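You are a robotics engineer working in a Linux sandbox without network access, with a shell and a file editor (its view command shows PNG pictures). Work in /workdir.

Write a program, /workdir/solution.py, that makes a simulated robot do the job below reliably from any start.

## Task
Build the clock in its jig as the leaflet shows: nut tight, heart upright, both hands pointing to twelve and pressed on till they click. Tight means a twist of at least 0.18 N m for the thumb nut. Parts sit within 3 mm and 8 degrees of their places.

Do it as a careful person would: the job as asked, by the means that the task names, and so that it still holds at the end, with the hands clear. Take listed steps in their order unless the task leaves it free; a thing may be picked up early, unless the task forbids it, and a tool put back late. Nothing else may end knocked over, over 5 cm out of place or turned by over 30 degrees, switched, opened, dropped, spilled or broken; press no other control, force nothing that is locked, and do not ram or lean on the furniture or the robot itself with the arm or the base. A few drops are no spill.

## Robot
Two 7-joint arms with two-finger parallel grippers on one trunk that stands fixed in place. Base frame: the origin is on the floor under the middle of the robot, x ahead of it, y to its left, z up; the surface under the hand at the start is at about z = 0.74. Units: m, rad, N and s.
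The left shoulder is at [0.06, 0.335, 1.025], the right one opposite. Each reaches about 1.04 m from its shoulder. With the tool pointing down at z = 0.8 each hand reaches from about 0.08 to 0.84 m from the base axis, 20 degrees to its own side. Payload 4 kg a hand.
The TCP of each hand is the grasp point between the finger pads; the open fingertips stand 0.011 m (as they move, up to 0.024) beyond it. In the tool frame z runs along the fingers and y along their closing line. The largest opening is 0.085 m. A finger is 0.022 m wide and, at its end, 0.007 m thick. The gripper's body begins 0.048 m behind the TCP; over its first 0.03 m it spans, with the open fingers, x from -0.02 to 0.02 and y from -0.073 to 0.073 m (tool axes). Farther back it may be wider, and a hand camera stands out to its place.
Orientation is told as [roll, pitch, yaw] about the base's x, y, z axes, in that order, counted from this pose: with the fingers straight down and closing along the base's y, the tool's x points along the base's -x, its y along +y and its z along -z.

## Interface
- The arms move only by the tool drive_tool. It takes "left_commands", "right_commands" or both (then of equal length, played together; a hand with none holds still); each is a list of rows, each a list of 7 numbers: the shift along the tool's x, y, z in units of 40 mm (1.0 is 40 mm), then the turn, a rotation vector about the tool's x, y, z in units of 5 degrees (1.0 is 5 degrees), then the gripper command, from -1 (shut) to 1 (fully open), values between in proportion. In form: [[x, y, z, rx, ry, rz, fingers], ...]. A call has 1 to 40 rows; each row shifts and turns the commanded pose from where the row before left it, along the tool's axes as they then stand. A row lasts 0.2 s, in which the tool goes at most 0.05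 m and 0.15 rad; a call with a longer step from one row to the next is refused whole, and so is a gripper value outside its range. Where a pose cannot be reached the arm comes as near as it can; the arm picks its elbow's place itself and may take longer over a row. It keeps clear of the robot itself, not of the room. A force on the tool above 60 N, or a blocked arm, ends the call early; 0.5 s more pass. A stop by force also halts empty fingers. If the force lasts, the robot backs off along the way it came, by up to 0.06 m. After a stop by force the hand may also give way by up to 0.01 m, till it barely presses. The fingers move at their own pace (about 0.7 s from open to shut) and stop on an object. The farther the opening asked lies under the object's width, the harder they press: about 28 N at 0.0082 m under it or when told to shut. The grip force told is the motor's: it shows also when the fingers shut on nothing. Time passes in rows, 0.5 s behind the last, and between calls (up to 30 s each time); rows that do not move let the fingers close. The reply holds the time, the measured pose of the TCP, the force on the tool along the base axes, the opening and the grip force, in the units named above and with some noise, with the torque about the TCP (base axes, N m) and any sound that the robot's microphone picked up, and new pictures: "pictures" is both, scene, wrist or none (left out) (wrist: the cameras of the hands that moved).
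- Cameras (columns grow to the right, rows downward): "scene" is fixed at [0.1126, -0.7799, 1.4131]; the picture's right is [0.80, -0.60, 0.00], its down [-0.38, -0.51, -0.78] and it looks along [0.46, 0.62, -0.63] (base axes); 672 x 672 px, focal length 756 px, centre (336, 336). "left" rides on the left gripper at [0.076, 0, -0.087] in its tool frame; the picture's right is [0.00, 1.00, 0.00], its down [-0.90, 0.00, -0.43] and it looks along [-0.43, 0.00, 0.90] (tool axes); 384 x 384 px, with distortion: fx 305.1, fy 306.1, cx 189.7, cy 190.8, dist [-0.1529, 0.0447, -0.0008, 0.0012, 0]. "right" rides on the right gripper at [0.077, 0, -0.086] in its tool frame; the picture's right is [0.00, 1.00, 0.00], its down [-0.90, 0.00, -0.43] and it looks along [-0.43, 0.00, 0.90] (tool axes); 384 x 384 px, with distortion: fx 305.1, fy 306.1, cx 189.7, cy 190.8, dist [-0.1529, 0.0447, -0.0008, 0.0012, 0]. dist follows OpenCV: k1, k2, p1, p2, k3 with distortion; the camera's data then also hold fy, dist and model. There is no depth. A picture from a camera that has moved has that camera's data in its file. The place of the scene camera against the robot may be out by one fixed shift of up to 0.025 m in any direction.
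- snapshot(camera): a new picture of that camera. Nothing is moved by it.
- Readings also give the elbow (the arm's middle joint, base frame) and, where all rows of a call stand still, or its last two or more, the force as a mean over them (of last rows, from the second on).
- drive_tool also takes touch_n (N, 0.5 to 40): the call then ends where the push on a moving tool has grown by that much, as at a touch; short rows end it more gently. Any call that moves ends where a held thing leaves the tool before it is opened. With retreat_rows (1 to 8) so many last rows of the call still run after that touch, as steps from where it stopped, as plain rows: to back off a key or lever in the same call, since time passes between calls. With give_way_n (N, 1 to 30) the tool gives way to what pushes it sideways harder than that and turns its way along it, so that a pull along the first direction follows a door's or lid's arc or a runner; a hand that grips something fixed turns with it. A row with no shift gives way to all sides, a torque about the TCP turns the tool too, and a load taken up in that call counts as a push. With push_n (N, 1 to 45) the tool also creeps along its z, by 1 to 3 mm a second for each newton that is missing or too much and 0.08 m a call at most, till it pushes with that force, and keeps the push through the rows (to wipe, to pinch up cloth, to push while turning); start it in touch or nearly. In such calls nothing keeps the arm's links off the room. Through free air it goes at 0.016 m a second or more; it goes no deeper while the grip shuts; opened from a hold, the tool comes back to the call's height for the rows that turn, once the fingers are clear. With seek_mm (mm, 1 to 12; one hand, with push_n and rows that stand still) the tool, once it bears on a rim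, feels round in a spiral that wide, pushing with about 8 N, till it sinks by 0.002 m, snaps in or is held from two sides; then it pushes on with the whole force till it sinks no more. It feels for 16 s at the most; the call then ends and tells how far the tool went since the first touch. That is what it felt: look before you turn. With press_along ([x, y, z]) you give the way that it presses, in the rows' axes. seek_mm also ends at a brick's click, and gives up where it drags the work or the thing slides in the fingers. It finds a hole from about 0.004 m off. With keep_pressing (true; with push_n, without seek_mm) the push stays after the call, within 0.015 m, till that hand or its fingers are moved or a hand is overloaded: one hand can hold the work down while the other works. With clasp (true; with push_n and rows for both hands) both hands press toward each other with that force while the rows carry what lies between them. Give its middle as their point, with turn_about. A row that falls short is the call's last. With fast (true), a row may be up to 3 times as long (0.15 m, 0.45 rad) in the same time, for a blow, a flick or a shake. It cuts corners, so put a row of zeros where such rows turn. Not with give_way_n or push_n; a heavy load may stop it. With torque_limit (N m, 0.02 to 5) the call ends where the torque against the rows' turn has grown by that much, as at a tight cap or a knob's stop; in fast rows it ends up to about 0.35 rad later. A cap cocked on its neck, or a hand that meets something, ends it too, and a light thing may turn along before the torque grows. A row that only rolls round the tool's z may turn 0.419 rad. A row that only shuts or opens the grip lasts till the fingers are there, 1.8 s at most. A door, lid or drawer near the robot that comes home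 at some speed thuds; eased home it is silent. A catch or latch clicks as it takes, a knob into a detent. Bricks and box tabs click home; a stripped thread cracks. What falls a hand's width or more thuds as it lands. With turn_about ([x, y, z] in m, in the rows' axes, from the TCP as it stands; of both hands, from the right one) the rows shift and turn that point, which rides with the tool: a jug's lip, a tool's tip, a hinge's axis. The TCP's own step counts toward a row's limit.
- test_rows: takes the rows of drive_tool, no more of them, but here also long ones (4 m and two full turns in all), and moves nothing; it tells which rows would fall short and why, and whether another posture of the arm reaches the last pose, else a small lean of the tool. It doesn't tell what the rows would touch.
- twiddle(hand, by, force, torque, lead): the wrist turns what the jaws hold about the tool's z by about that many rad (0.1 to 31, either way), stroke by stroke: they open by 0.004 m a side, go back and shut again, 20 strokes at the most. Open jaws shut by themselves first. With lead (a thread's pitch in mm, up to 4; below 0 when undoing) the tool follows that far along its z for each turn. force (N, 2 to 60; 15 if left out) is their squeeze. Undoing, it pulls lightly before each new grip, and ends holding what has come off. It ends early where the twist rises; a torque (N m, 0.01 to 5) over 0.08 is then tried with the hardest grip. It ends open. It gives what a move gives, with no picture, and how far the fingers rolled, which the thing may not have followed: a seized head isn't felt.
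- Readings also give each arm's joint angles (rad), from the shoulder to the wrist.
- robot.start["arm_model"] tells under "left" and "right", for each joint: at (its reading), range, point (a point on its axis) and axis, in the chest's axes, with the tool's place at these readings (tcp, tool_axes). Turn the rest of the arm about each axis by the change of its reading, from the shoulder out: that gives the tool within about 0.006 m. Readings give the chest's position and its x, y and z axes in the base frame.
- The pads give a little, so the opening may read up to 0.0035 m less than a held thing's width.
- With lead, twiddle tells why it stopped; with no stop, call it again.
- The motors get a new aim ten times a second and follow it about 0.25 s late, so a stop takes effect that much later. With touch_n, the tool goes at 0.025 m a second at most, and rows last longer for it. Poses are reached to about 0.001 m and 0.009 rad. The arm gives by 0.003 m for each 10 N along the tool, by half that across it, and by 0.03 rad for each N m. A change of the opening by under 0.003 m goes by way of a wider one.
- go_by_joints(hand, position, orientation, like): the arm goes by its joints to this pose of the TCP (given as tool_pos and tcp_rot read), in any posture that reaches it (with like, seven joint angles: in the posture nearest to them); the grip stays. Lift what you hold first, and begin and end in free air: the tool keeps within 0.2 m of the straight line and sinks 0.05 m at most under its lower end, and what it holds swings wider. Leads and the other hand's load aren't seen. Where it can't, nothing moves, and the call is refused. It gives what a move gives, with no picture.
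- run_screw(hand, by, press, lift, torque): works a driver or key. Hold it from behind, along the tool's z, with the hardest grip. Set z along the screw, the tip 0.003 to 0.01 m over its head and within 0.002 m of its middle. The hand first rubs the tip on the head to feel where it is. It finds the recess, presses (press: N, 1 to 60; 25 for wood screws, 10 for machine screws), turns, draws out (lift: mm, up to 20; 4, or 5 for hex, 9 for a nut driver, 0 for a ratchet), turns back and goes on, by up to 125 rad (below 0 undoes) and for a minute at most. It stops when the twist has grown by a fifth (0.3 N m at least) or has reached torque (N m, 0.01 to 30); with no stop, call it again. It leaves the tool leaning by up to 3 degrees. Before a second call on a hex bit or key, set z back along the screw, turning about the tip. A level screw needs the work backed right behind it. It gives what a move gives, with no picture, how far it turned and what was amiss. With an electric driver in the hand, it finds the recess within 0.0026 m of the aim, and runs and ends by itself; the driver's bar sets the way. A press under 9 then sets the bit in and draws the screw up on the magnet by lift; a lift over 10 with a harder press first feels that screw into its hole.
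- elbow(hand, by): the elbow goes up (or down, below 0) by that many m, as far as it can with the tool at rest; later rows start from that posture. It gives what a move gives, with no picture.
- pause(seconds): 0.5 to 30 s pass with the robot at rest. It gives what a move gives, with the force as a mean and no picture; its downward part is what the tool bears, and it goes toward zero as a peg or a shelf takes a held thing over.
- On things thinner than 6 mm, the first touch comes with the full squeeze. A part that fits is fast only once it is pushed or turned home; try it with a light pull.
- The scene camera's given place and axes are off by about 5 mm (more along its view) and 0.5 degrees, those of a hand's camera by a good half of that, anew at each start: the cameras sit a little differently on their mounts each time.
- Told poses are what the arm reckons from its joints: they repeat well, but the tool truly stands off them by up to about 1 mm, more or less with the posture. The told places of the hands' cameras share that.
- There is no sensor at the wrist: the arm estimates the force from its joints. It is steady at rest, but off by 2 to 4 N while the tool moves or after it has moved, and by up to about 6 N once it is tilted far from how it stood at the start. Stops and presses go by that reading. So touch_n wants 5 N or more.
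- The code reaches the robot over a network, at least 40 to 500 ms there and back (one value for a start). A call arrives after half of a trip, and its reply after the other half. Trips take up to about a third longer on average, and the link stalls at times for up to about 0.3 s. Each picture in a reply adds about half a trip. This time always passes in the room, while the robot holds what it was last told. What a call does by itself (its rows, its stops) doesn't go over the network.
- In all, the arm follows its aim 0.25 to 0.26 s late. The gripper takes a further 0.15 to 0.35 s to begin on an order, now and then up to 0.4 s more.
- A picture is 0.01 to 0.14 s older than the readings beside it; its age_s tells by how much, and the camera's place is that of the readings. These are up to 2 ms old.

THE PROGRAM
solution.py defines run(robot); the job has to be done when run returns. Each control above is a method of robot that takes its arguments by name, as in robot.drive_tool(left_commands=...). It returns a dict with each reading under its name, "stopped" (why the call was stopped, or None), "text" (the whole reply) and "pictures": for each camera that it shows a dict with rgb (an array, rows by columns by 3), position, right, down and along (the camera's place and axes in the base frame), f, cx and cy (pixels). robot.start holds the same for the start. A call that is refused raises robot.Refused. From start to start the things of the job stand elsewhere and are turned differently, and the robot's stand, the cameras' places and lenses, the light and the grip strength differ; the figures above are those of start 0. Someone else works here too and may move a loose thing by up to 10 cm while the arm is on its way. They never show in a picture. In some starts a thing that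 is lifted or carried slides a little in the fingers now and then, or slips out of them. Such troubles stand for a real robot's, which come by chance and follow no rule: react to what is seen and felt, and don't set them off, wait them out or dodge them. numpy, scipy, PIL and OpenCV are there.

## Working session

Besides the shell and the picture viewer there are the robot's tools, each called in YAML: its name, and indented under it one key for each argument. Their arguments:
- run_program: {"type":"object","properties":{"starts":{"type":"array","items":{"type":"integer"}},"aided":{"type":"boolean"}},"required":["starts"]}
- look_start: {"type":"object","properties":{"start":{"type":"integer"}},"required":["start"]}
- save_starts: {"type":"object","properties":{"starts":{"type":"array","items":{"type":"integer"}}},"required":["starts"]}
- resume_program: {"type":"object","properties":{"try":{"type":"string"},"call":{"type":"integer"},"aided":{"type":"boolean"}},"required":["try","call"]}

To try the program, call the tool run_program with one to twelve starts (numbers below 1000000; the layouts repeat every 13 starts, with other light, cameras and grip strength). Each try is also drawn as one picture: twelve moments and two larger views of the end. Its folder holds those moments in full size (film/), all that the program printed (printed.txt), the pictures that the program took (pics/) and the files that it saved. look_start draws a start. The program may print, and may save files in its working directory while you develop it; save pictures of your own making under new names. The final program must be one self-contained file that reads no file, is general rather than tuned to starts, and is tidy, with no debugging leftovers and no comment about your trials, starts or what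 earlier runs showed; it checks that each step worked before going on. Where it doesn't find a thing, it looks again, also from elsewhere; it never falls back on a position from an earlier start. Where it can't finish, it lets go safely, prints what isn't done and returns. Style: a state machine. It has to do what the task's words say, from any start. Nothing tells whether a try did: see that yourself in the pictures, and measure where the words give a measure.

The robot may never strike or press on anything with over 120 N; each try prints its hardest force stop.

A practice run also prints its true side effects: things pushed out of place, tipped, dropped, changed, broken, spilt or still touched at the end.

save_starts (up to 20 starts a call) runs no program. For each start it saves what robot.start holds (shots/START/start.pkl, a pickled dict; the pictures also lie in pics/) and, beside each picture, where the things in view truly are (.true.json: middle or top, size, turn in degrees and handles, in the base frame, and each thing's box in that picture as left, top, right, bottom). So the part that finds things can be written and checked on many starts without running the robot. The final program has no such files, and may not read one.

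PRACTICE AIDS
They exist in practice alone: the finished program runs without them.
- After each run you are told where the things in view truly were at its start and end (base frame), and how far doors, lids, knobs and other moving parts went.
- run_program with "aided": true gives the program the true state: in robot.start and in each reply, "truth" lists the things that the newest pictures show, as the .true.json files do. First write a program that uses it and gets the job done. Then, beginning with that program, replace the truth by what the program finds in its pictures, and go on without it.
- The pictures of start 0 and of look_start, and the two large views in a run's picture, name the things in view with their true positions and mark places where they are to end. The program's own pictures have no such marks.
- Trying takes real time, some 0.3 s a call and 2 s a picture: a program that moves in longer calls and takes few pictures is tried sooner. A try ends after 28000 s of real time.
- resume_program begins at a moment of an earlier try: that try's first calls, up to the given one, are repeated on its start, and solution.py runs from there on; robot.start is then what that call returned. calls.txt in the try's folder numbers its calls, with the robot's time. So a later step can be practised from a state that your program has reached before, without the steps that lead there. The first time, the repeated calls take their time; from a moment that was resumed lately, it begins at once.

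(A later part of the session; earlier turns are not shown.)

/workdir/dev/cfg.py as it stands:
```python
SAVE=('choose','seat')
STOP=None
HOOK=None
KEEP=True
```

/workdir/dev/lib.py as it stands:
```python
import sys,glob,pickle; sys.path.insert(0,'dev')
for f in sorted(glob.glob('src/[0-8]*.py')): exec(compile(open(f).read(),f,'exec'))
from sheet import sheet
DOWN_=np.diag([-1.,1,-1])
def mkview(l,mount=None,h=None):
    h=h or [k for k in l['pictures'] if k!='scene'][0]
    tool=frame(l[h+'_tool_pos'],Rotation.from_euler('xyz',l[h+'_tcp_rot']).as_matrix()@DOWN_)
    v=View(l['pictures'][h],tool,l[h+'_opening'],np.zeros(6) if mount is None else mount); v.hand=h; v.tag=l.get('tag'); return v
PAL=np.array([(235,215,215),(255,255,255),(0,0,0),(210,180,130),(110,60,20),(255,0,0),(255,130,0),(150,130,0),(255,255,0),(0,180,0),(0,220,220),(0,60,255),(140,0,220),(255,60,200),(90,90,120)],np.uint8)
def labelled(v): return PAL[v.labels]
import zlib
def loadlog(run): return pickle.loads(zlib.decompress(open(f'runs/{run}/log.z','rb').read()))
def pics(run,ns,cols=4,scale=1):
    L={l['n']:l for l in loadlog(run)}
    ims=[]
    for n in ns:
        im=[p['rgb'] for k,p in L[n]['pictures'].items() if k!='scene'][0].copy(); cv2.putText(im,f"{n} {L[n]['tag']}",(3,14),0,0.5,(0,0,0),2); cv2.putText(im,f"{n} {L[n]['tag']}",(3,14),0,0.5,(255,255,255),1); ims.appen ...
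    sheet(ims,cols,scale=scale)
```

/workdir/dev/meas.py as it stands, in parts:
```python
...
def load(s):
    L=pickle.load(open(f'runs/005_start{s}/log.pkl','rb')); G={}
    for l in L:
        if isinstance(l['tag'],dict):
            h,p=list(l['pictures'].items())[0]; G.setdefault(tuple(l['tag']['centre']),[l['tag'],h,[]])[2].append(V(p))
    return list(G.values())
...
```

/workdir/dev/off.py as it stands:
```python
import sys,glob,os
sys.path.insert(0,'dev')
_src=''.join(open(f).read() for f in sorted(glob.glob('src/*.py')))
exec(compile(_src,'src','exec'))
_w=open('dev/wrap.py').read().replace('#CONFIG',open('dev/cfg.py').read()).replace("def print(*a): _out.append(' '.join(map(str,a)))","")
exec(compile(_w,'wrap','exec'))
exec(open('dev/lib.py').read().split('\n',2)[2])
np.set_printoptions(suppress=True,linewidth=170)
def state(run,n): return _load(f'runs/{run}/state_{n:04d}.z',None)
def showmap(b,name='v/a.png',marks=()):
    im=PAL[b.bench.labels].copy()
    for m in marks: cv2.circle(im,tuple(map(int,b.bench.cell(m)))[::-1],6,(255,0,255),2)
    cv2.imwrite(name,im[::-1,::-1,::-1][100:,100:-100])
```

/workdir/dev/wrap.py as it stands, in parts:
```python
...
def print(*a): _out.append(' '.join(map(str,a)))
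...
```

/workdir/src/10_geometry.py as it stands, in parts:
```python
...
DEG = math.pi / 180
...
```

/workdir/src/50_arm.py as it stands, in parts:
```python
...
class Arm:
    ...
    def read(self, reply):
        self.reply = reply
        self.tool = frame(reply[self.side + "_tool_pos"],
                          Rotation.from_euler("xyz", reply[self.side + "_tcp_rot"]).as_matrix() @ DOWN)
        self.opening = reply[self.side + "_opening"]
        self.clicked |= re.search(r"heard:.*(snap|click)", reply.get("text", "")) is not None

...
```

```bash
cd /workdir && grep -n "hour hand" runs/013_start8/debug.txt | head -3; awk '/locate hour hand/{f=1} f' runs/013_start8/debug.txt | cut -c1-260 | head -120
```

```text
298:#261 t880.0 locate hour hand (1399)
299:   #263 search hour hand (768.5,-331.8,740.0 yaw-74.9 lean0.0) iou 0.91 ag 0.99 paint True 0.4s
300:#263 t885.0 plan hour hand (1406)
#261 t880.0 locate hour hand (1399)
   #263 search hour hand (768.5,-331.8,740.0 yaw-74.9 lean0.0) iou 0.91 ag 0.99 paint True 0.4s
#263 t885.0 plan hour hand (1406)
   cost 0.62 right grasp[769.2,-333.0,767.5,-243,12] put[615.4,-278.9,821.9,-167,12] w15.9 op24.9 final True 0.1s
#263 t885.0 grasp hour hand (1406)
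   #264 fit HOUR_HAND (768.7,-332.6,740.0 yaw-74.9 lean0.0) ag 0.96 d[ 0.2 -0.8  0. ] w[ 0.  -0.   0.1]
   opening 14.8 tool-put 
#267 t895.1 align hour hand (1418)
   #268 hold d[ 1.  -0.9  0.2] w[-0.3  0.   1.5] lean 1 ag 0.88 0.4s truth-fit [-0.9  1.3  0.6] tilt 0 yaw -1
   #268 fit DIAL (614.0,-279.3,764.9 yaw1.4 lean0.0) ag 1.00 d[-0.1 -0.1 -0.2] w[ 0.  0. -0.]
#269 t900.6 seat hour hand (1428)
   #270 t903.5 drive_tool {'touch_n': 6} [ 615.3 -279.7  823.5] F [0.7, -0.6, 1.8] op 0.0143 heard: snap | stopped in row 10 (right): TOUCH
   #271 t905.0 drive_tool {'push_n': 8} [ 615.5 -279.7  823.4] F [-2.0, 0.0, 7.5] op 0.0143 
   opening 14.3 tool-put [0.6 0.3 1.4]
#271 t905.0 check hour hand (1441)
   #273 fit HOUR_HAND (614.1,-279.3,795.1 yaw-5.4 lean0.0) ag 0.93 d[-0.  -0.1  0.7] w[ 0.   0.  -6.9]
the hour hand is not seen to be in its place
#273 t908.9 locate hour hand (1447)
   #275 search hour hand (614.0,-278.9,794.4 yaw-5.5 lean0.0) iou 0.90 ag 0.96 paint True 0.7s
#275 t912.9 plan hour hand (1454)
   cost 0.04 right grasp[614.0,-278.9,820.1,-174,0] put[614.1,-279.2,820.1,-167,0] w15.9 op24.9 final True 0.1s
#275 t912.9 grasp hour hand (1454)
   #276 fit HOUR_HAND (613.9,-279.4,794.4 yaw-5.4 lean0.0) ag 0.96 d[-0.1 -0.5  0. ] w[-0.   0.   0.2]
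   opening 15.1 tool-put 
#279 t921.5 align hour hand (1469)
   #280 hold d[-0.3 -1.  -0. ] w[-0.   0.   0.5] lean 0 ag 0.80 0.4s truth-fit [ 0.4  0.4 -0.9] tilt 0 yaw -1
   #280 fit DIAL (611.4,-279.6,765.3 yaw1.5 lean0.0) ag 0.17 d[-2.7 -0.4  0.2] w[0. 0. 0.]
#281 t924.9 seat hour hand (1480)
   #282 t927.5 drive_tool {'touch_n': 6} [ 616.  -278.9  829.2] F [0.7, 0.3, -0.7] op 0.0151 stopped in row 9 (right): TOUCH
   #283 t928.8 drive_tool {'touch_n': 6} [ 616.1 -279.1  829.2] F [1.1, 0.0, -3.0] op 0.0151 stopped in row 4 (right): TOUCH
   #284 t930.1 drive_tool {'push_n': 8} [ 616.8 -279.1  828.9] F [-1.0, 0.2, 4.6] op 0.0151 
   #285 t937.6 drive_tool {'push_n': 10, 'seek_mm': 4} [ 613.  -279.7  821.4] F [1.4, -0.2, -1.4] op 0.0143 the right tool went since the first touch: [-0.0037, -0.0008, -0.0079] | stopped in row 4 (right): it sank and bears again, or is held from two sides
   #286 t939.1 drive_tool {'push_n': 8} [ 613.2 -279.7  821.4] F [-1.2, -0.2, 4.3] op 0.0143 
   #287 t940.5 drive_tool {'push_n': 20} [ 613.5 -279.7  821.3] F [-6.6, -1.7, 18.3] op 0.0143 
   opening 14.3 tool-put [-2.4  0.1  1.3]
#287 t940.5 check hour hand (1539)
   #289 fit HOUR_HAND (614.0,-279.2,795.3 yaw-6.1 lean0.0) ag 0.92 d[-0.1  0.   0.9] w[ 0.   0.  -7.6]
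the hour hand is not seen to be in its place
#289 t944.5 locate hour hand (1549)
   #291 search hour hand (613.8,-279.0,794.4 yaw-6.3 lean0.0) iou 0.92 ag 0.97 paint True 0.7s
#291 t948.8 plan hour hand (1555)
   cost 0.04 right grasp[613.8,-279.0,820.1,-174,0] put[614.1,-279.2,820.1,-167,0] w15.9 op24.9 final True 0.1s
#291 t948.8 grasp hour hand (1555)
   #292 fit HOUR_HAND (613.8,-279.2,794.4 yaw-6.3 lean0.0) ag 0.93 d[ 0.1 -0.2  0. ] w[0. 0. 0.]
   opening 15.1 tool-put 
#295 t957.6 align hour hand (1570)
   #296 hold d[-0.7 -1.   0. ] w[0.  0.  0.5] lean 0 ag 0.84 0.4s truth-fit [ 0.6  1.  -1.3] tilt 0 yaw -1
   #296 fit DIAL (612.0,-281.0,765.2 yaw1.5 lean0.0) ag 0.18 d[-2.1 -1.9  0.1] w[0. 0. 0.]
#297 t961.0 seat hour hand (1583)
   #298 t963.8 drive_tool {'touch_n': 6} [ 615.9 -280.   829.2] F [0.0, 0.3, -2.1] op 0.0151 stopped in row 9 (right): TOUCH
   #299 t965.1 drive_tool {'touch_n': 6} [ 615.4 -279.7  829.2] F [-0.3, 0.0, -3.1] op 0.0151 stopped in row 3 (right): TOUCH
   #300 t966.5 drive_tool {'push_n': 8} [ 615.9 -279.7  829.1] F [-2.5, -0.4, 6.3] op 0.0151 
   #301 t983.3 drive_tool {'push_n': 10, 'seek_mm': 4} [ 616.8 -280.8  826.1] F [-3.7, 0.0, 4.7] op 0.0143 the right tool went since the first touch: [0.0009, -0.0009, -0.003]
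   #302 t984.7 drive_tool {'push_n': 8} [ 617.1 -280.8  826.1] F [-3.6, 0.5, 4.4] op 0.0143 
   opening 14.3 tool-put [ 1.4 -1.1 26.9]
#303 t986.3 align hour hand (1697)
   #304 hold d[1.3 0.4 0. ] w[-0.1 -0.   5.1] lean 1 ag 0.70 0.5s truth-fit [-0.6  1.3  1.6] tilt 6 yaw -2
   #304 fit DIAL (616.2,-279.5,765.0 yaw1.5 lean0.0) ag 0.22 d[ 2.  -0.3 -0. ] w[0. 0. 0.]
#305 t989.5 seat hour hand (1711)
   #306 t992.1 drive_tool {'touch_n': 6} [ 614.8 -279.8  831.7] F [-0.5, 0.0, -0.9] op 0.0143 stopped in row 9 (right): TOUCH
   #307 t993.5 drive_tool {'touch_n': 6} [ 614.4 -279.8  831.4] F [0.5, 0.5, -1.1] op 0.0143 stopped in row 4 (right): TOUCH
   #308 t994.9 drive_tool {'push_n': 8} [ 614.6 -279.6  830.6] F [-0.2, -0.6, 4.2] op 0.0143 
   #309 t1008.8 drive_tool {'push_n': 10, 'seek_mm': 4} [ 612.6 -281.   821.1] F [1.3, 0.5, -1.6] op 0.0143 the right tool went since the first touch: [-0.0021, -0.0012, -0.0094] | stopped in row 4 (right): it sank and bears again, or is held from two sides
   #310 t1010.2 drive_tool {'push_n': 8} [ 612.9 -280.9  821. ] F [-1.0, -0.2, 4.9] op 0.0143 
   #311 t1011.6 drive_tool {'push_n': 20} [ 613.1 -280.8  820.9] F [-5.2, 0.1, 17.4] op 0.0143 
   opening 14.3 tool-put [-0.8 -0.9  0.6]
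#311 t1011.6 check hour hand (1806)
   #313 fit HOUR_HAND (614.4,-279.8,795.7 yaw0.1 lean0.0) ag 0.39 d[ 0.3 -0.6  1.3] w[ 0.   0.  -1.4]
the hour hand is not seen to be in its place
#313 t1015.9 locate hour hand (1816)
   #315 search hour hand (614.0,-279.5,794.4 yaw-6.2 lean0.0) iou 0.91 ag 0.97 paint True 0.8s
#315 t1020.2 plan hour hand (1822)
   cost 0.04 right grasp[614.0,-279.5,820.1,-174,0] put[614.1,-279.2,820.1,-167,0] w15.9 op24.9 final True 0.1s
#315 t1020.2 grasp hour hand (1822)
   #316 fit HOUR_HAND (613.8,-280.0,794.4 yaw-6.2 lean0.0) ag 0.92 d[-0.3 -0.5  0. ] w[-0. -0. -0.]
   opening 15.1 tool-put 
#319 t1029.0 align hour hand (1837)
   #320 hold d[-0.2 -0.9  0. ] w[0.  0.  0.4] lean 0 ag 0.82 0.6s truth-fit [ 0.6  1.  -0.8] tilt 0 yaw -1
   #320 fit DIAL (612.1,-280.6,765.2 yaw1.5 lean0.0) ag 0.19 d[-2.  -1.4  0.1] w[0. 0. 0.]
#321 t1032.5 seat hour hand (1851)
   #322 t1035.2 drive_tool {'touch_n': 6} [ 614.9 -280.1  828.9] F [0.5, 1.7, -1.5] op 0.0151 stopped in row 9 (right): TOUCH
   #323 t1036.6 drive_tool {'touch_n': 6} [ 614.8 -279.9  828.9] F [0.6, 0.8, -1.4] op 0.0151 stopped in row 4 (right): TOUCH
   #324 t1038.0 drive_tool {'push_n': 8} [ 615.2 -279.9  828.9] F [-0.7, -0.6, 4.6] op 0.0151 
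   #325 t1046.8 drive_tool {'push_n': 10, 'seek_mm': 4} [ 615.1 -279.2  822.8] F [0.8, 1.4, -2.0] op 0.0148 the right tool went since the first touch: [-0.0001, 0.0008, -0.0061] | stopped in row 4 (right): it sank and bears again, or is held from two sides
   #326 t1048.1 drive_tool {'push_n': 8} [ 615.3 -279.7  822.4] F [-2.5, -0.7, 4.8] op 0.0148 
   opening 14.8 tool-put [ 1.   0.7 24.1]
#327 t1049.7 align hour hand (1924)
   #328 hold d[0.3 0.2 0. ] w[-0.   0.   3.9] lean 0 ag 0.81 0.5s truth-fit [ 0.4  0.3 -0.9] tilt 3 yaw -2
   #328 fit DIAL (613.7,-280.5,765.1 yaw1.5 lean0.0) ag 0.20 d[-0.4 -1.3  0. ] w[ 0.  0. -0.]
#329 t1053.0 seat hour hand (1937)
   #330 t1055.7 drive_tool {'touch_n': 6} [ 613.1 -279.7  828.6] F [0.1, -0.8, -1.8] op 0.0148 stopped in row 9 (right): TOUCH
   #331 t1056.9 drive_tool {'touch_n': 6} [ 613.5 -279.8  828.8] F [0.6, -1.3, -2.4] op 0.0148 stopped in row 3 (right): TOUCH
   #332 t1058.3 drive_tool {'push_n': 8} [ 613.4 -279.8  828.5] F [-3.2, -0.6, 4.6] op 0.0148 
   #333 t1075.3 drive_tool {'push_n': 10, 'seek_mm': 4} [ 615.5 -289.1  827.1] F [1.2, 2.1, 3.3] op 0.0148 the right tool went since the first touch: [0.0021, -0.0092, -0.0014]
   #334 t1076.7 drive_tool {'push_n': 8} [ 615.5 -289.2  827.1] F [1.6, 2.1, 5.3] op 0.0148 
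   opening 14.8 tool-put [  0.4 -11.   22.3]
#335 t1078.1 align hour hand (2042)
   #336 hold d[ 0. -0. -0.] w[0.  0.  0.6] lean 1 ag 0.81 0.5s truth-fit [-9.3 -3.4 16.7] tilt 2 yaw 6
   #336 fit DIAL (614.6,-279.5,764.9 yaw1.4 lean0.0) ag 0.17 d[ 0.5 -0.3 -0.2] w[ 0.  0. -0.]
#337 t1081.3 seat hour hand (2056)
   #338 t1084.1 drive_tool {'touch_n': 6} [ 613.6 -279.8  827.6] F [1.1, 0.3, -1.6] op 0.0148 stopped in row 10 (right): TOUCH
   #339 t1085.6 drive_tool {'touch_n': 6} [ 614.1 -279.6  827.6] F [0.4, 0.4, -2.1] op 0.0148 stopped in row 3 (right): TOUCH
   #340 t1087.0 drive_tool {'push_n': 8} [ 614.2 -279.8  827.2] F [-2.0, 1.4, 5.3] op 0.0148 
   #341 t1096.0 drive_tool {'push_n': 10, 'seek_mm': 4} [ 616.3 -277.8  827.9] F [-0.2, 0.7, -1.9] op 0.0148 the right tool went since the first touch: [0.002, 0.0021, 0.0006] | stopped in row 4 (right): it sank and bears again, or is held from two sides
   #342 t1097.4 drive_tool {'push_n': 8} [ 616.4 -277.5  827.7] F [-2.6, 1.6, 5.2] op 0.0148 
SEAT hour hand: it does not go into its seat
#343 t1098.9 recover hour hand (2134)
#344 t1100.1 set_down hour hand (2138)
   #345 hold d[-0.3 -0.1 -0. ] w[-0.   0.   0.8] lean 0 ag 0.67 0.4s truth-fit [-8.8 -2.9 16.5] tilt 0 yaw 1
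   #346 t1105.2 drive_tool {'touch_n': 6} [ 482.5 -451.1  808. ] F [-0.7, 1.0, 0.5] op 0.0148 stopped in row 3 (right): TOUCH
#348 t1108.4 locate hour hand (2177)
   #350 search hour hand (485.8,-450.1,750.2 yaw-17.2 lean180.0) iou 0.58 ag 0.32 paint True 0.5s
   #352 search hour hand (484.5,-449.9,765.8 yaw-13.2 lean166.6) iou 0.68 ag 0.29 paint True 0.6s
#352 t1118.4 survey hour hand (2190)
#362 t1145.9 locate hour hand (2222)
   #364 search hour hand (484.3,-450.9,765.6 yaw-12.6 lean168.7) iou 0.68 ag 0.29 paint True 0.6s
#364 t1151.4 survey hour hand (2229)
#374 t1177.0 locate hour hand (2259)
   #376 search hour hand (483.3,-448.8,756.2 yaw-15.0 lean15.9) iou 0.67 ag 0.31 paint True 0.6s
#376 t1183.0 survey hour hand (2267)
```

View /workdir/runs/013_start8/film.png

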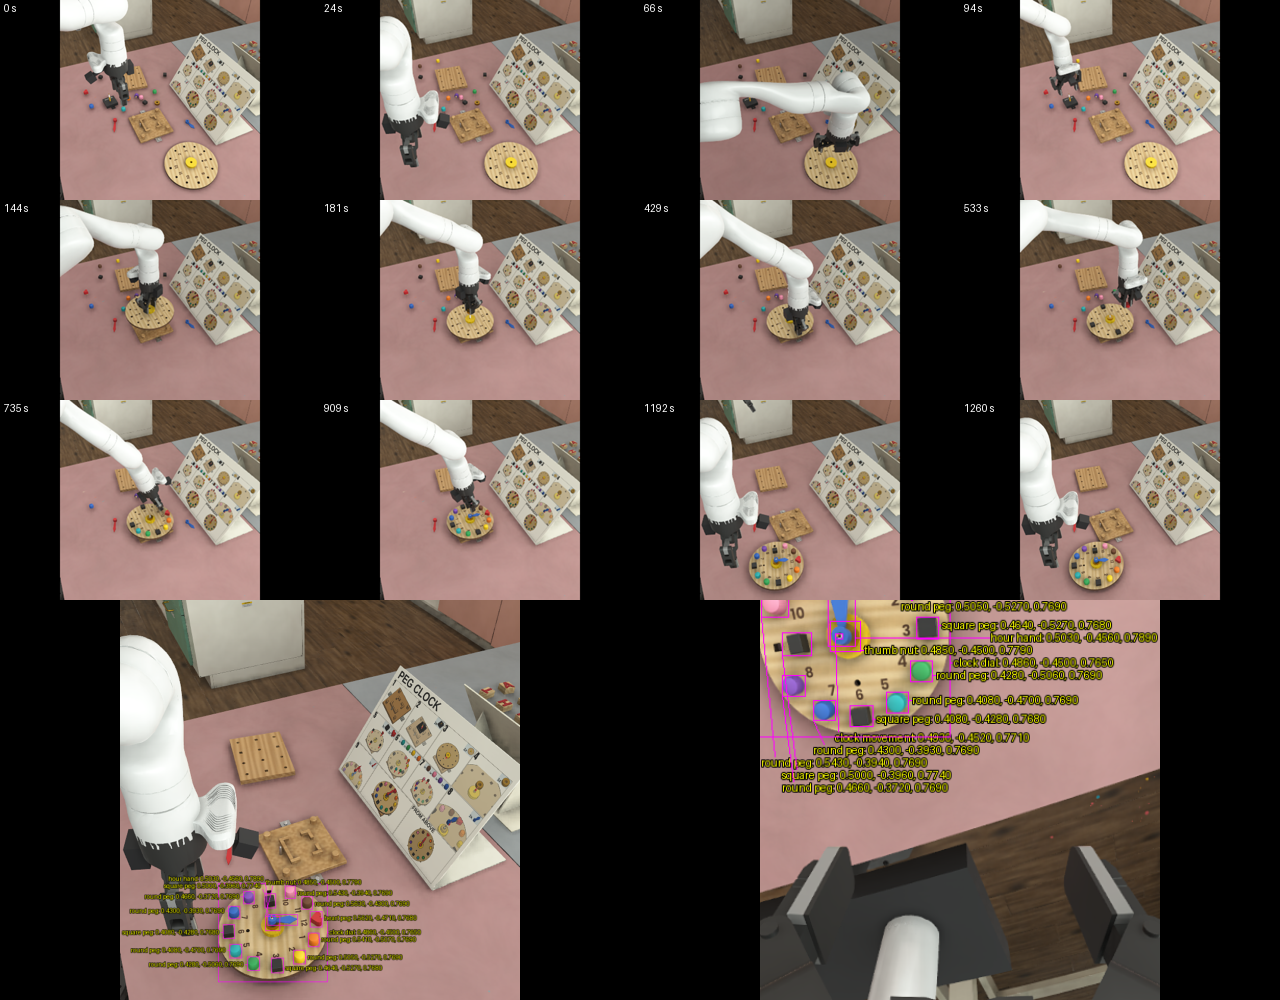

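```bash
cd /workdir && awk '/locate minute hand/{f=1} f' runs/013_start3/debug.txt | cut -c1-260 | head -14; echo ------; awk '/locate hour hand/{f=1} f' runs/013_start5/debug.txt | cut -c1-260 | head -40; echo -----; awk '/locate green/{f=1} f' runs/013_start11/debug.txt | cut -c1-260 | head -60
```

```text
#23 t80.9 locate minute hand (92)
   #25 search minute hand (711.4,-245.0,740.0 yaw90.1 lean0.0) iou 0.93 ag 0.94 paint True 0.4s
#25 t87.3 plan minute hand (100)
   cost 1.02 right grasp[711.4,-245.0,765.8,-90,0] put[440.0,-10.0,765.8,-150,0] w15.9 op24.9 final False 0.4s
#25 t87.3 grasp minute hand (100)
   #26 fit MINUTE_HAND (710.9,-244.7,739.9 yaw89.9 lean0.0) ag 0.98 d[-0.5  0.2 -0.1] w[ 0.   0.  -0.2]
GRASP minute hand: the fingers meet something on the way to it
#28 t97.3 recover minute hand (110)
#31 t105.0 locate movement (118)
   #33 search movement (414.9,-155.7,740.0 yaw-150.7 lean0.0) iou 0.86 ag 0.84 paint True 1.7s
#33 t111.2 plan movement (126)
   cost 4.59 left grasp[423.9,-150.6,764.6,29,32] put[603.3,-280.8,774.1,180,32] w56.0 op65.0 final True 0.1s
#33 t111.2 grasp movement (127)
   #35 fit MOVEMENT (416.6,-155.1,739.6 yaw-150.9 lean0.0) ag 0.90 d[ 1.6  0.5 -0.4] w[-0.  -0.  -0.2]
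------
#306 t1098.9 locate hour hand (1789)
   #308 search hour hand (421.8,31.3,740.0 yaw-161.9 lean0.0) iou 0.92 ag 0.94 paint True 0.5s
#308 t1104.5 plan hour hand (1796)
   cost 0.89 right grasp[421.8,31.3,765.8,6,0] put[615.0,-131.4,820.6,-193,-0] w15.9 op24.9 final True 0.2s
#308 t1104.5 grasp hour hand (1796)
GRASP hour hand: the right arm stopped on its way: None
#309 t1108.6 recover hour hand (1801)
#312 t1114.8 locate hour hand (1809)
   #314 search hour hand (422.1,31.6,740.0 yaw-161.8 lean0.0) iou 0.92 ag 0.95 paint True 0.5s
#314 t1119.8 plan hour hand (1815)
   cost 1.13 right grasp[422.1,31.6,765.8,-174,0] put[615.0,-131.4,820.6,-13,0] w15.9 op24.9 final True 0.2s
#314 t1119.8 grasp hour hand (1815)
   #315 fit HOUR_HAND (421.7,31.3,740.0 yaw-161.9 lean0.0) ag 0.97 d[-0.4 -0.3  0. ] w[-0.  -0.  -0.1]
   opening 15.1 tool-put 
#318 t1130.2 align hour hand (1827)
ALIGN hour hand: the right arm stopped on its way: None
#319 t1134.0 recover hour hand (1834)
#320 t1135.8 set_down hour hand (1837)
SET_DOWN hour hand: the right arm stopped on its way: None
#321 t1136.8 recover hour hand (1839)
#322 t1138.4 set_down hour hand (1842)
SET_DOWN hour hand: the right arm stopped on its way: None
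#323 t1139.7 recover hour hand (1844)
#324 t1141.3 set_down hour hand (1847)
SET_DOWN hour hand: the right arm stopped on its way: None
#325 t1142.6 recover hour hand (1850)
#326 t1144.3 set_down hour hand (1852)
SET_DOWN hour hand: the right arm stopped on its way: None
#327 t1145.4 recover hour hand (1855)
#328 t1147.0 set_down hour hand (1857)
SET_DOWN hour hand: the right arm stopped on its way: None
#329 t1148.3 recover hour hand (1860)
#330 t1150.0 set_down hour hand (1862)
SET_DOWN hour hand: the right arm stopped on its way: None
#331 t1151.2 recover hour hand (1865)
#332 t1152.8 set_down hour hand (1867)
SET_DOWN hour hand: the right arm stopped on its way: None
#333 t1153.8 recover hour hand (1870)
#334 t1155.4 set_down hour hand (1872)
SET_DOWN hour hand: the right arm stopped on its way: None
-----
#152 t643.2 locate green peg at 4 (966)
   #154 search green peg at 4 (772.4,119.7,742.0 yaw-180.0 lean43.4) iou 0.89 ag 0.65 paint True 0.2s
#154 t649.6 plan green peg at 4 (974)
   cost 12.71 right grasp[752.7,119.4,767.9,-179,32] put[483.1,81.8,772.4,-150,-11] w19.8 op28.8 final False 0.2s
#154 t649.6 grasp green peg at 4 (974)
   #155 fit green (772.6,119.8,742.0 yaw-180.0 lean43.4) ag 0.48 d[ 0.2  0.  -0. ] w[0. 0. 0.]
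   #156 t655.4 drive_tool {'touch_n': 6} [753.5 119.6 789.6] F [-1.1, -0.8, 2.1] op 0.0286 stopped in row 9 (right): TOUCH
   #157 t657.0 drive_tool {'touch_n': 6} [753.4 120.6 789.9] F [-1.6, -1.2, 2.9] op 0.0286 stopped in row 4 (right): TOUCH
GRASP green peg at 4: the fingers meet something on the way to it
#157 t657.0 recover green peg at 4 (983)
#160 t662.0 locate green peg at 4 (989)
   #162 search green peg at 4 (772.9,118.4,742.1 yaw168.1 lean45.6) iou 0.89 ag 0.75 paint True 0.2s
#162 t667.0 plan green peg at 4 (995)
   cost 13.04 left grasp[759.2,120.5,767.7,172,12] put[480.0,71.4,767.8,90,-34] w19.8 op28.8 final False 0.2s
#162 t667.0 grasp green peg at 4 (995)
   #164 fit green (773.3,119.1,742.0 yaw168.1 lean45.6) ag 0.72 d[ 0.3  0.7 -0. ] w[0. 0. 0.]
   #165 t679.5 drive_tool {'touch_n': 6} [760.5 121.2 788.8] F [1.0, -0.4, 1.5] op 0.0289 stopped in row 10 (left): TOUCH
   #166 t681.0 drive_tool {'touch_n': 6} [760.8 121.1 788.8] F [0.7, -0.4, 1.3] op 0.0289 stopped in row 4 (left): TOUCH
GRASP green peg at 4: the fingers meet something on the way to it
#166 t681.0 recover green peg at 4 (1010)
#169 t686.1 locate green peg at 4 (1016)
   #172 search green peg at 4 (772.5,118.7,742.0 yaw168.2 lean44.4) iou 0.89 ag 0.77 paint True 0.2s
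#172 t698.2 plan green peg at 4 (1030)
   cost 13.17 right grasp[750.6,121.4,764.5,-187,55] put[480.0,80.0,771.5,-150,11] w19.8 op28.8 final False 0.1s
#172 t698.2 grasp green peg at 4 (1030)
   #173 fit green (773.2,119.0,742.0 yaw168.2 lean44.4) ag 0.78 d[ 0.7  0.2 -0.1] w[0. 0. 0.]
   #174 t704.0 drive_tool {'touch_n': 6} [751.7 121.7 785.9] F [-1.0, 1.8, 2.2] op 0.0289 stopped in row 9 (right): TOUCH
   #175 t705.7 drive_tool {'touch_n': 6} [752.2 121.4 785.9] F [-0.4, 0.6, 2.8] op 0.0289 stopped in row 5 (right): TOUCH
GRASP green peg at 4: the fingers meet something on the way to it
#175 t705.7 recover green peg at 4 (1038)
#178 t711.4 locate green peg at 4 (1045)
   #180 search green peg at 4 (773.0,119.3,742.0 yaw168.1 lean45.1) iou 0.90 ag 0.76 paint True 0.2s
#180 t716.7 plan green peg at 4 (1052)
   cost 13.92 right grasp[752.1,122.5,767.7,-9,-35] put[477.2,78.4,773.1,-150,10] w19.8 op28.8 final False 0.1s
#180 t716.7 grasp green peg at 4 (1052)
   #181 fit green (773.3,118.9,742.0 yaw168.1 lean45.1) ag 0.46 d[ 0.3 -0.4 -0.1] w[0. 0. 0.]
   #182 t725.9 drive_tool {'touch_n': 6} [751.6 122.8 789.2] F [-3.2, -1.1, 1.1] op 0.0289 stopped in row 9 (right): TOUCH
   #183 t727.5 drive_tool {'touch_n': 6} [752.8 123.  789.4] F [-3.1, 0.2, 0.6] op 0.0289 stopped in row 4 (right): TOUCH
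GRASP green peg at 4: the fingers meet something on the way to it
#183 t727.5 recover green peg at 4 (1064)
#186 t735.7 locate green peg at 4 (1075)
   #188 search green peg at 4 (772.5,119.2,742.0 yaw179.9 lean43.2) iou 0.88 ag 0.70 paint True 0.2s
#188 t740.8 plan green peg at 4 (1081)
   cost 14.83 right grasp[752.9,119.8,767.9,-182,32] put[483.0,81.7,772.4,-150,-11] w19.8 op28.8 final False 0.2s
#188 t740.8 grasp green peg at 4 (1081)
   #189 fit green (772.9,119.3,741.9 yaw179.9 lean43.2) ag 0.56 d[ 0.4  0.1 -0. ] w[0. 0. 0.]
   #190 t747.2 drive_tool {'touch_n': 6} [753.9 120.3 789.8] F [-1.8, 1.1, 0.2] op 0.0289 stopped in row 9 (right): TOUCH
   #191 t748.8 drive_tool {'touch_n': 6} [753.6 120.  789.7] F [-1.0, 0.1, 0.5] op 0.0289 stopped in row 4 (right): TOUCH
GRASP green peg at 4: the fingers meet something on the way to it
#191 t748.8 recover green peg at 4 (1091)
#194 t754.0 locate green peg at 4 (1098)
   #196 search green peg at 4 (773.3,118.8,742.0 yaw168.2 lean44.1) iou 0.89 ag 0.76 paint True 0.2s
#196 t759.6 plan green peg at 4 (1105)
   cost 15.00 left grasp[759.8,120.3,767.8,174,12] put[488.2,80.0,767.9,180,-32] w19.7 op28.7 final False 0.2s
#196 t759.6 grasp green peg at 4 (1105)
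   #198 fit green (773.1,119.6,742.0 yaw168.2 lean44.1) ag 0.53 d[-0.2  0.7 -0. ] w[0. 0. 0.]
   #199 t773.0 drive_tool {'touch_n': 6} [760.3 120.6 789.1] F [-1.6, -1.8, 1.2] op 0.0292 stopped in row 9 (left): TOUCH
   #200 t774.5 drive_tool {'touch_n': 6} [760.5 120.5 789.1] F [-0.9, -1.0, 1.2] op 0.0292 stopped in row 4 (left): TOUCH
GRASP green peg at 4: the fingers meet something on the way to it
#200 t774.5 recover green peg at 4 (1122)
```

```bash
cd /workdir && for s in 1 3 4 5 8 11; do echo == $s; grep -v '^ \|^#' runs/013_start$s/debug.txt | sort | uniq -c; grep -c seek_mm runs/013_start$s/debug.txt; grep -A1 "check .* hand" runs/013_start$s/debug.txt | grep fit | head -3; done
```

```text
== 1
      1 The clock is built.
      1 the brown peg at 11 is not seen to be in its place
      1 the orange peg at 1 is not seen to be in its place
2
   #287 fit HOUR_HAND (613.8,-179.4,796.5 yaw-0.4 lean0.0) ag 0.95 d[-0.3  0.6  1.4] w[0. 0. 1.]
   #299 fit MINUTE_HAND (613.8,-179.7,807.1 yaw-1.7 lean0.0) ag 0.88 d[-0.3  0.3  1.2] w[ 0.   0.  -0.3]
== 3
      1 GRASP minute hand: the fingers meet something on the way to it
      1 Not done: fit the minute hand
     14 PLAN minute hand: there is no way to take it
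3
   #277 fit HOUR_HAND (613.2,-280.4,795.1 yaw-0.1 lean0.0) ag 0.95 d[0.1 0.6 0.5] w[ 0.   0.  -0.5]
== 4
      1 The clock is built.
2
   #266 fit HOUR_HAND (613.7,-179.1,795.4 yaw-0.1 lean0.0) ag 0.98 d[0.2 0.4 0.6] w[ 0.   0.  -0.3]
   #278 fit MINUTE_HAND (614.1,-178.8,805.7 yaw0.3 lean0.0) ag 0.86 d[0.6 0.7 0.2] w[0.  0.  0.1]
== 5
      1 ALIGN hour hand: the right arm stopped on its way: None
      1 GRASP hour hand: the right arm stopped on its way: None
      1 Not done: fit the hour hand, fit the minute hand
     13 SET_DOWN hour hand: the right arm stopped on its way: None
      2 the blue peg at 7 is not seen to be in its place
8
== 8
      1 Not done: fit the hour hand, fit the minute hand
      1 SEAT hour hand: it does not go into its seat
      3 the hour hand is not seen to be in its place
12
   #273 fit HOUR_HAND (614.1,-279.3,795.1 yaw-5.4 lean0.0) ag 0.93 d[-0.  -0.1  0.7] w[ 0.   0.  -6.9]
   #289 fit HOUR_HAND (614.0,-279.2,795.3 yaw-6.1 lean0.0) ag 0.92 d[-0.1  0.   0.9] w[ 0.   0.  -7.6]
   #313 fit HOUR_HAND (614.4,-279.8,795.7 yaw0.1 lean0.0) ag 0.39 d[ 0.3 -0.6  1.3] w[ 0.   0.  -1.4]
== 11
     15 GRASP green peg at 4: the fingers meet something on the way to it
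      1 GRASP thumb nut: it slipped out of the fingers
      1 Not done: fit the green peg at 4, fit the yellow peg at 2, fit the orange peg at 1, fit the brown peg at 11, fit the pink peg at 10, fit the purple peg at 8, fit the blue peg at 7, fit the hour hand, fit the minute hand
0
```

```bash
cd /workdir && cat > /tmp/a.py <<'E'
exec(open('dev/off.py').read())
L=loadlog('013_start5')
for l in L:
    if l['n']>=296: print(l['n'],l['tag'],np.round(l['right_tool_pos'],3),np.round(np.array(l['right_tcp_rot'])/DEG),l['right_joint angles'],np.round(l['right_elbow'],2),l['stopped'])
import pickle
s=pickle.load(open('shots/5/start.pkl','rb'))
m=s['arm_model']['right']
for k in m: print(k,np.round(m[k],3).tolist())
E
python3 /tmp/a.py; sed -n 305,322p runs/013_start5/calls.txt | cut -c1-300
```

```text
297 align blue peg at 7 [ 0.546 -0.09   0.847] [  -0.   -0. -151.] [-0.091, 1.094, -1.216, 1.407, -2.117, -1.342, 2.491] [ 0.43 -0.37  1.22] None
306 check blue peg at 7 [ 0.541 -0.092  0.844] [   0.    0. -151.] [-0.094, 1.082, -1.204, 1.44, -2.117, -1.316, 2.466] [ 0.43 -0.37  1.23] None
307 locate hour hand [0.38  0.    0.828] [   1.   25. -134.] [0.065, 0.843, -1.122, 2.21, -1.433, -0.759, 1.587] [ 0.37 -0.32  1.31] None
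308 locate hour hand [0.41  0.03  0.839] [   0.   -5. -134.] [0.232, 1.089, -1.211, 1.47, -2.166, -1.372, 2.416] [ 0.42 -0.25  1.22] None
309 grasp hour hand [0.414 0.031 0.826] [  0.  -3. -82.] [0.251, 1.599, -1.929, 1.541, -1.529, -1.981, 3.065] [ 0.47 -0.24  1.02] None
312 recover hour hand [ 0.381 -0.003  0.93 ] [   0.   25. -134.] [-0.03, 1.272, -1.943, 2.089, -1.585, -1.62, 1.833] [ 0.46 -0.36  1.15] None
313 locate hour hand [ 0.378 -0.005  0.829] [  -0.   25. -134.] [-0.014, 1.449, -1.744, 2.22, -1.335, -1.562, 1.728] [ 0.48 -0.35  1.08] None
314 locate hour hand [0.409 0.028 0.839] [   0.   -5. -134.] [0.202, 1.4, -1.679, 1.477, -1.799, -1.754, 2.238] [ 0.47 -0.26  1.1 ] None
315 grasp hour hand [0.422 0.031 0.806] [   0.   -0. -174.] [0.155, 1.41, -1.602, 1.564, -1.735, -1.607, 1.524] [ 0.47 -0.28  1.1 ] None
319 align hour hand [ 0.511 -0.044  0.826] [   0.   -0. -101.] [0.017, 1.573, -1.892, 1.468, -1.529, -1.897, 3.051] [ 0.48 -0.34  1.03] None
321 set_down hour hand [ 0.511 -0.046  0.835] [  -0.   -1. -101.] [0.007, 1.532, -1.864, 1.449, -1.581, -1.874, 3.063] [ 0.48 -0.34  1.05] None
323 set_down hour hand [ 0.51  -0.046  0.844] [  -0.   -1. -101.] [0.04, 1.593, -1.991, 1.449, -1.499, -1.993, 3.058] [ 0.48 -0.33  1.02] None
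325 set_down hour hand [ 0.508 -0.046  0.853] [   0.   -0. -100.] [0.033, 1.559, -1.965, 1.457, -1.531, -1.97, 3.063] [ 0.48 -0.33  1.04] None
327 set_down hour hand [ 0.507 -0.048  0.861] [  -0.   -1. -100.] [0.021, 1.518, -1.934, 1.44, -1.585, -1.944, 3.063] [ 0.48 -0.33  1.05] None
329 set_down hour hand [ 0.507 -0.047  0.871] [   0.   -0. -100.] [0.052, 1.559, -2.035, 1.436, -1.517, -2.039, 3.056] [ 0.48 -0.32  1.04] None
331 set_down hour hand [ 0.504 -0.047  0.88 ] [  0.  -0. -99.] [0.056, 1.543, -2.04, 1.435, -1.532, -2.046, 3.061] [ 0.48 -0.32  1.04] None
333 set_down hour hand [ 0.503 -0.046  0.89 ] [  0.  -0. -99.] [0.058, 1.525, -2.044, 1.424, -1.548, -2.053, 3.063] [ 0.48 -0.32  1.05] None
335 set_down hour hand [ 0.503 -0.046  0.9  ] [  0.  -0. -99.] [0.063, 1.504, -2.047, 1.41, -1.562, -2.059, 3.063] [ 0.48 -0.32  1.06] None
337 set_down hour hand [ 0.503 -0.048  0.91 ] [  0.  -0. -99.] [0.056, 1.475, -2.035, 1.4, -1.592, -2.051, 3.067] [ 0.48 -0.32  1.07] None
339 set_down hour hand [ 0.501 -0.048  0.92 ] [   0.   -0. -100.] [0.056, 1.456, -2.039, 1.393, -1.609, -2.058, 3.056] [ 0.48 -0.32  1.08] None
341 set_down hour hand [ 0.5   -0.048  0.93 ] [   0.   -0. -100.] [0.056, 1.428, -2.026, 1.377, -1.634, -2.051, 3.061] [ 0.48 -0.32  1.09] None
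343 set_down hour hand [ 0.499 -0.048  0.939] [   0.   -0. -100.] [0.058, 1.41, -2.03, 1.365, -1.648, -2.058, 3.061] [ 0.47 -0.32  1.1 ] None
345 set_down hour hand [ 0.497 -0.048  0.948] [   1.   -0. -100.] [0.059, 1.391, -2.033, 1.363, -1.656, -2.061, 3.056] [ 0.47 -0.32  1.11] None
349 finish hour hand [ 0.497 -0.048  0.823] [   0.   -0. -100.] [-0.031, 1.47, -1.733, 1.52, -1.665, -1.74, 3.035] [ 0.48 -0.36  1.07] None
at [0.106, 0.378, -0.593, 1.418, 0.211, 1.408, 2.442]
range [[-3.054, 3.054], [-2.199, 2.199], [-3.054, 3.054], [0.035, 2.531], [-3.054, 3.054], [-2.042, 2.042], [-3.054, 3.054]]
point [[0.06, -0.33, -0.128], [0.061, -0.335, 0.0], [0.138, -0.333, 0.196], [0.212, -0.32, 0.392], [0.365, -0.183, 0.36], [0.445, -0.115, 0.343], [0.445, -0.115, 0.176]]
axis [[0.0, 0.0, 1.0], [-0.106, 0.994, 0.0], [-0.367, -0.039, -0.929], [-0.604, 0.769, 0.206], [-0.755, -0.636, 0.161], [-0.645, 0.764, -0.0], [-0.001, -0.0, 1.0]]
305 1096.5 s drive_tool
306 1098.9 s drive_tool
307 1101.9 s drive_tool
308 1104.5 s drive_tool
309 1108.6 s drive_tool
310 1110.1 s drive_tool
311 1111.8 s drive_tool
312 1114.8 s drive_tool
313 1117.4 s drive_tool
314 1119.8 s drive_tool
315 1123.2 s drive_tool
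316 1126.7 s drive_tool
317 1128.1 s drive_tool
318 1130.2 s drive_tool
319 1134.0 s drive_tool
320 1135.8 s drive_tool
321 1136.8 s drive_tool
322 1138.4 s drive_toolTraceback (most recent call last):
  File "/tmp/a.py", line 8, in <module>
    for k in m: print(k,np.round(m[k],3).tolist())
                        ~~~~~~~~^^^^^^^^
    return _wrapfunc(a, 'round', decimals=decimals, out=out)
    return _wrapit(obj, method, *args, **kwds)
    result = getattr(arr, method)(*args, **kwds)
numpy._core._exceptions._UFuncOutputCastingError: Cannot cast ufunc 'multiply' output from dtype('float64') to dtype('bool') with casting rule 'same_kind'
```

```bash
cd /workdir && cat > /tmp/a.py <<'E'
exec(open('dev/off.py').read())
for run in ['013_start1','013_start3','013_start4','013_start5','013_start8','013_start11']:
  L=loadlog(run)
  for side in('right','left'):
    J=np.array([l[side+'_joint angles'] for l in L])
    print(run,side,'min',J.min(0),'max',J.max(0))
L=loadlog('013_start5')
J=np.array([l['right_joint angles'] for l in L]); k=np.flatnonzero(J[:,5]<0)[0]
for l in L[k-5:k+4]:
    print(l['n'],l['tag'],np.round(l['right_tool_pos'],3),np.round(np.array(l['right_tcp_rot'])/DEG),l['right_joint angles'],np.round(l['right_elbow'],2),l['stopped'])
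E
python3 /tmp/a.py
```

```text
013_start1 right min [-0.876 -0.099 -0.796  0.442 -1.173 -0.552 -1.97 ] max [1.693 1.225 0.689 2.368 0.627 1.518 2.423]
013_start1 left min [-1.569 -0.098 -0.869  0.679 -0.51  -0.728 -1.773] max [1.143 1.187 0.67  2.175 0.497 1.344 1.278]
013_start3 right min [-0.97  -0.093 -0.548  0.532 -0.77  -0.627 -2.087] max [1.592 1.222 1.124 2.353 0.302 1.492 1.398]
013_start3 left min [-0.794 -0.093 -0.627  0.428 -0.457  0.36  -1.447] max [1.162 1.375 1.154 2.105 0.276 1.461 1.84 ]
013_start4 right min [-0.881 -0.106 -1.026  0.45  -0.452 -0.831 -2.564] max [1.347 1.393 1.15  2.309 0.688 1.504 1.03 ]
013_start4 left min [-0.564 -0.094 -0.396  0.623 -0.45   0.288 -1.302] max [0.976 1.225 0.74  2.11  0.075 1.342 1.518]
013_start5 right min [-1.513 -0.094 -2.047  0.456 -2.73  -2.061 -1.311] max [1.506 1.599 1.272 2.358 0.403 1.529 3.067]
013_start5 left min [-0.583 -0.093 -0.295  0.604 -0.618  0.264 -1.271] max [0.995 1.164 1.114 2.11  0.047 1.288 1.538]
013_start8 right min [-1.23  -0.178 -1.026  0.372 -0.374 -0.749 -1.939] max [1.433 1.18  0.66  2.347 0.855 1.691 1.506]
013_start8 left min [-0.56  -0.583 -0.487  0.583 -0.834 -0.902 -1.299] max [2.887 1.237 2.601 2.143 0.579 1.532 1.592]
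013_start11 right min [-1.567 -0.155 -1.585  0.578 -2.564 -1.422 -1.768] max [1.244 1.396 1.377 2.288 0.773 1.306 2.669]
013_start11 left min [-0.579 -0.094 -0.372  0.412 -0.571  0.307 -1.892] max [1.206 1.346 0.974 2.11  0.133 1.588 1.485]
29 set_down pink peg at 10 [ 0.68  -0.3    0.814] [ -0.  -0. 180.] [0.084, 0.951, 0.084, 1.105, -0.079, 1.091, -0.002] [ 0.4  -0.31  1.27] None
32 set_down pink peg at 10 [ 0.68  -0.3    0.814] [ -0.   0. 180.] [0.082, 0.949, 0.082, 1.101, -0.077, 1.093, -0.003] [ 0.4  -0.31  1.27] None
33 locate pink peg at 10 [ 0.639 -0.303  0.83 ] [  -0.   26. -177.] [0.047, 0.653, 0.01, 1.84, -0.077, 0.204, 0.086] [ 0.32 -0.32  1.36] None
34 locate pink peg at 10 [ 0.684 -0.301  0.838] [  -0.   -5. -177.] [0.07, 1.004, 0.068, 0.904, -0.059, 1.323, 0.042] [ 0.42 -0.31  1.25] None
35 locate brown peg at 11 [ 0.632 -0.095  0.843] [   0.   26. -157.] [0.387, 0.688, 0.005, 1.693, -0.024, 0.312, 0.035] [ 0.31 -0.23  1.35] None
36 locate minute hand [ 0.438 -0.158  0.828] [  -0.   25. -171.] [0.805, 0.459, 0.337, 2.358, -0.148, -0.072, -0.227] [ 0.2 -0.2  1.4] None
37 locate minute hand [ 0.482 -0.149  0.839] [  -0.   -5. -156.] [0.45, 0.646, 0.073, 1.67, -0.056, 0.913, 0.061] [ 0.29 -0.22  1.36] None
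38 locate movement [ 0.547 -0.014  0.879] [   0.   26. -147.] [0.576, 0.564, 0.009, 1.794, -0.035, 0.337, 0.045] [ 0.25 -0.21  1.38] None
39 locate movement [0.606 0.024 0.884] [  -0.   -5. -147.] [0.585, 1.056, 0.042, 0.644, -0.035, 1.529, 0.023] [ 0.37 -0.13  1.23] None
```

```bash
cd /workdir && cat > /tmp/a.py <<'E'
exec(open('dev/off.py').read())
for run,side,j in (('013_start5','right',4),('013_start11','right',4),('013_start1','right',4),('013_start8','left',0)):
  L=loadlog(run)
  J=np.array([l[side+'_joint angles'] for l in L]); bad=np.abs(J[:,j])>(1.1 if j else 2); k=np.flatnonzero(bad)[0]
  print(run,[l['n'] for l,b in zip(L,bad) if b])
  for l in L[k-3:k+4]:
    print(l['n'],l['tag'],np.round(l[side+'_tool_pos'],3),np.round(np.array(l[side+'_tcp_rot'])/DEG),l[side+'_joint angles'],np.round(l[side+'_elbow'],2),l['stopped'])
E
python3 /tmp/a.py
```

```text
013_start5 [177, 181, 188, 190, 191, 192, 196, 205, 206, 207, 208, 212, 221, 222, 223, 224, 228, 237, 238, 239, 240, 244, 253, 254, 256, 260, 266, 267, 268, 269, 273, 281, 290, 291, 292, 293, 297, 306, 307, 308, 309, 312, 313, 314, 315, 319, 321, 323, 325, 327, 329, 331, 333, 335, 337, 339, 341, 343, 345, 349]
172 check green peg at 4 [ 0.36  -0.52   1.021] [  0.   0. 160.] [0.396, 0.241, 1.192, 1.815, -0.236, 1.243, 0.513] [ 0.16 -0.3   1.43] None
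174 locate yellow peg at 2 [0.708 0.213 0.828] [  -0.   25. -140.] [0.801, 1.274, 0.546, 0.468, -0.595, 1.025, 0.159] [ 0.34 -0.04  1.14] None
175 locate yellow peg at 2 [0.684 0.191 0.799] [   0.   55. -139.] [0.431, 1.145, -0.489, 1.41, -0.543, -0.41, 0.908] [ 0.41 -0.18  1.2 ] None
177 grasp yellow peg at 2 [ 0.36  -0.519  1.02 ] [  0.  -0. 160.] [-1.513, 0.41, -1.309, 1.761, -2.73, -1.297, 2.896] [ 0.06 -0.49  1.41] None
181 align yellow peg at 2 [ 0.36  -0.519  1.02 ] [  0.  -0. 160.] [-1.513, 0.41, -1.309, 1.761, -2.73, -1.297, 2.896] [ 0.06 -0.49  1.41] None
188 check yellow peg at 2 [ 0.36  -0.519  1.02 ] [  0.  -0. 160.] [-1.513, 0.41, -1.309, 1.761, -2.73, -1.297, 2.896] [ 0.06 -0.49  1.41] None
190 locate orange peg at 1 [ 0.621 -0.003  0.828] [  -0.   25. -165.] [0.134, 0.967, -0.846, 1.534, -1.833, -0.815, 1.876] [ 0.4  -0.29  1.27] None
013_start11 [173, 178, 179, 196, 207, 212, 213, 224, 229, 231, 234, 239, 241, 248, 249, 270, 275, 277]
169 recover green peg at 4 [ 0.361 -0.521  1.019] [ -0.  -0. 160.] [0.368, 0.246, 1.166, 1.812, -0.239, 1.243, 0.515] [ 0.16 -0.3   1.43] None
171 locate green peg at 4 [0.73  0.098 0.83 ] [  -0.   26. -147.] [0.764, 1.105, 0.553, 0.899, -0.67, 0.82, 0.333] [ 0.34 -0.07  1.21] None
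172 locate green peg at 4 [0.7   0.081 0.798] [   0.   55. -147.] [0.243, 1.101, -0.55, 1.618, -0.447, -0.552, 0.824] [ 0.42 -0.25  1.22] None
173 grasp green peg at 4 [0.75  0.122 0.804] [  0.  55. 173.] [0.688, 1.271, -0.379, 0.951, -1.517, -0.96, 1.234] [ 0.37 -0.08  1.15] None
178 recover green peg at 4 [0.71  0.096 0.928] [  -0.   26. -147.] [0.243, 1.159, -1.189, 0.846, -1.929, -1.173, 2.669] [ 0.43 -0.25  1.2 ] None
179 locate green peg at 4 [0.728 0.098 0.829] [  -0.   25. -147.] [0.248, 1.293, -1.127, 0.862, -1.859, -1.035, 2.625] [ 0.45 -0.24  1.15] None
180 locate green peg at 4 [0.7   0.081 0.798] [  -0.   55. -147.] [0.033, 1.312, -1.0, 1.609, -0.609, -0.752, 1.367] [ 0.46 -0.32  1.14] None
013_start1 [217, 220]
211 locate brown peg at 11 [ 0.474 -0.02   0.829] [   0.   25. -142.] [0.6, 0.567, -0.052, 2.046, 0.283, 0.089, -0.26] [ 0.25 -0.21  1.38] None
212 locate brown peg at 11 [0.511 0.008 0.839] [   0.   -5. -143.] [0.585, 0.857, -0.112, 1.23, 0.091, 1.145, -0.051] [ 0.33 -0.16  1.3 ] None
213 grasp brown peg at 11 [0.519 0.003 0.807] [  0. -25. 170.] [0.473, 1.112, -0.035, 0.867, -0.232, 1.518, -0.614] [ 0.4  -0.16  1.21] None
217 set_down brown peg at 11 [0.472 0.01  0.807] [  0.  65. 180.] [1.693, 1.134, 0.689, 2.128, -1.173, -0.548, -0.26] [0.02 0.05 1.2 ] None
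220 set_down brown peg at 11 [0.472 0.01  0.806] [ -0.  65. 180.] [1.688, 1.134, 0.684, 2.128, -1.171, -0.552, -0.262] [0.02 0.05 1.2 ] None
221 locate brown peg at 11 [ 0.457 -0.016  0.829] [   0.   25. -141.] [0.642, 0.553, -0.028, 2.08, 0.154, 0.065, -0.136] [ 0.24 -0.2   1.38] None
222 locate brown peg at 11 [0.492 0.012 0.839] [  -0.   -5. -141.] [0.602, 0.834, -0.122, 1.283, 0.094, 1.122, -0.054] [ 0.32 -0.16  1.31] None
013_start8 [381, 393, 394, 395]
378 survey hour hand [0.373 0.368 1.028] [  0.  25. 134.] [0.747, -0.22, 1.112, 2.107, -0.257, 0.974, 1.304] [0.   0.4  1.44] None
379 survey hour hand [0.657 0.329 1.028] [  0.  26. 180.] [0.696, 0.609, 1.189, 1.525, -0.834, 1.021, 0.635] [0.25 0.18 1.37] None
380 survey hour hand [0.632 0.053 1.028] [ -0.  26. 153.] [1.037, 0.658, 1.075, 1.386, -0.808, 1.042, 0.567] [0.2  0.11 1.35] None
381 survey hour hand [0.37  0.066 1.028] [ -0.  26. 139.] [2.478, 0.168, 1.998, 2.075, -0.368, 0.724, 0.442] [0.01 0.27 1.44] None
383 survey hour hand [0.361 0.52  1.02 ] [   0.    0. -160.] [1.988, -0.159, 2.532, 1.805, 0.094, 1.203, 0.173] [0.1  0.38 1.44] None
384 survey hour hand [0.361 0.52  1.02 ] [   0.    0. -160.] [1.988, -0.159, 2.532, 1.805, 0.094, 1.203, 0.173] [0.1  0.38 1.44] None
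385 survey hour hand [0.361 0.52  1.02 ] [   0.    0. -160.] [1.986, -0.159, 2.532, 1.805, 0.094, 1.203, 0.173] [0.1  0.38 1.44] None
```

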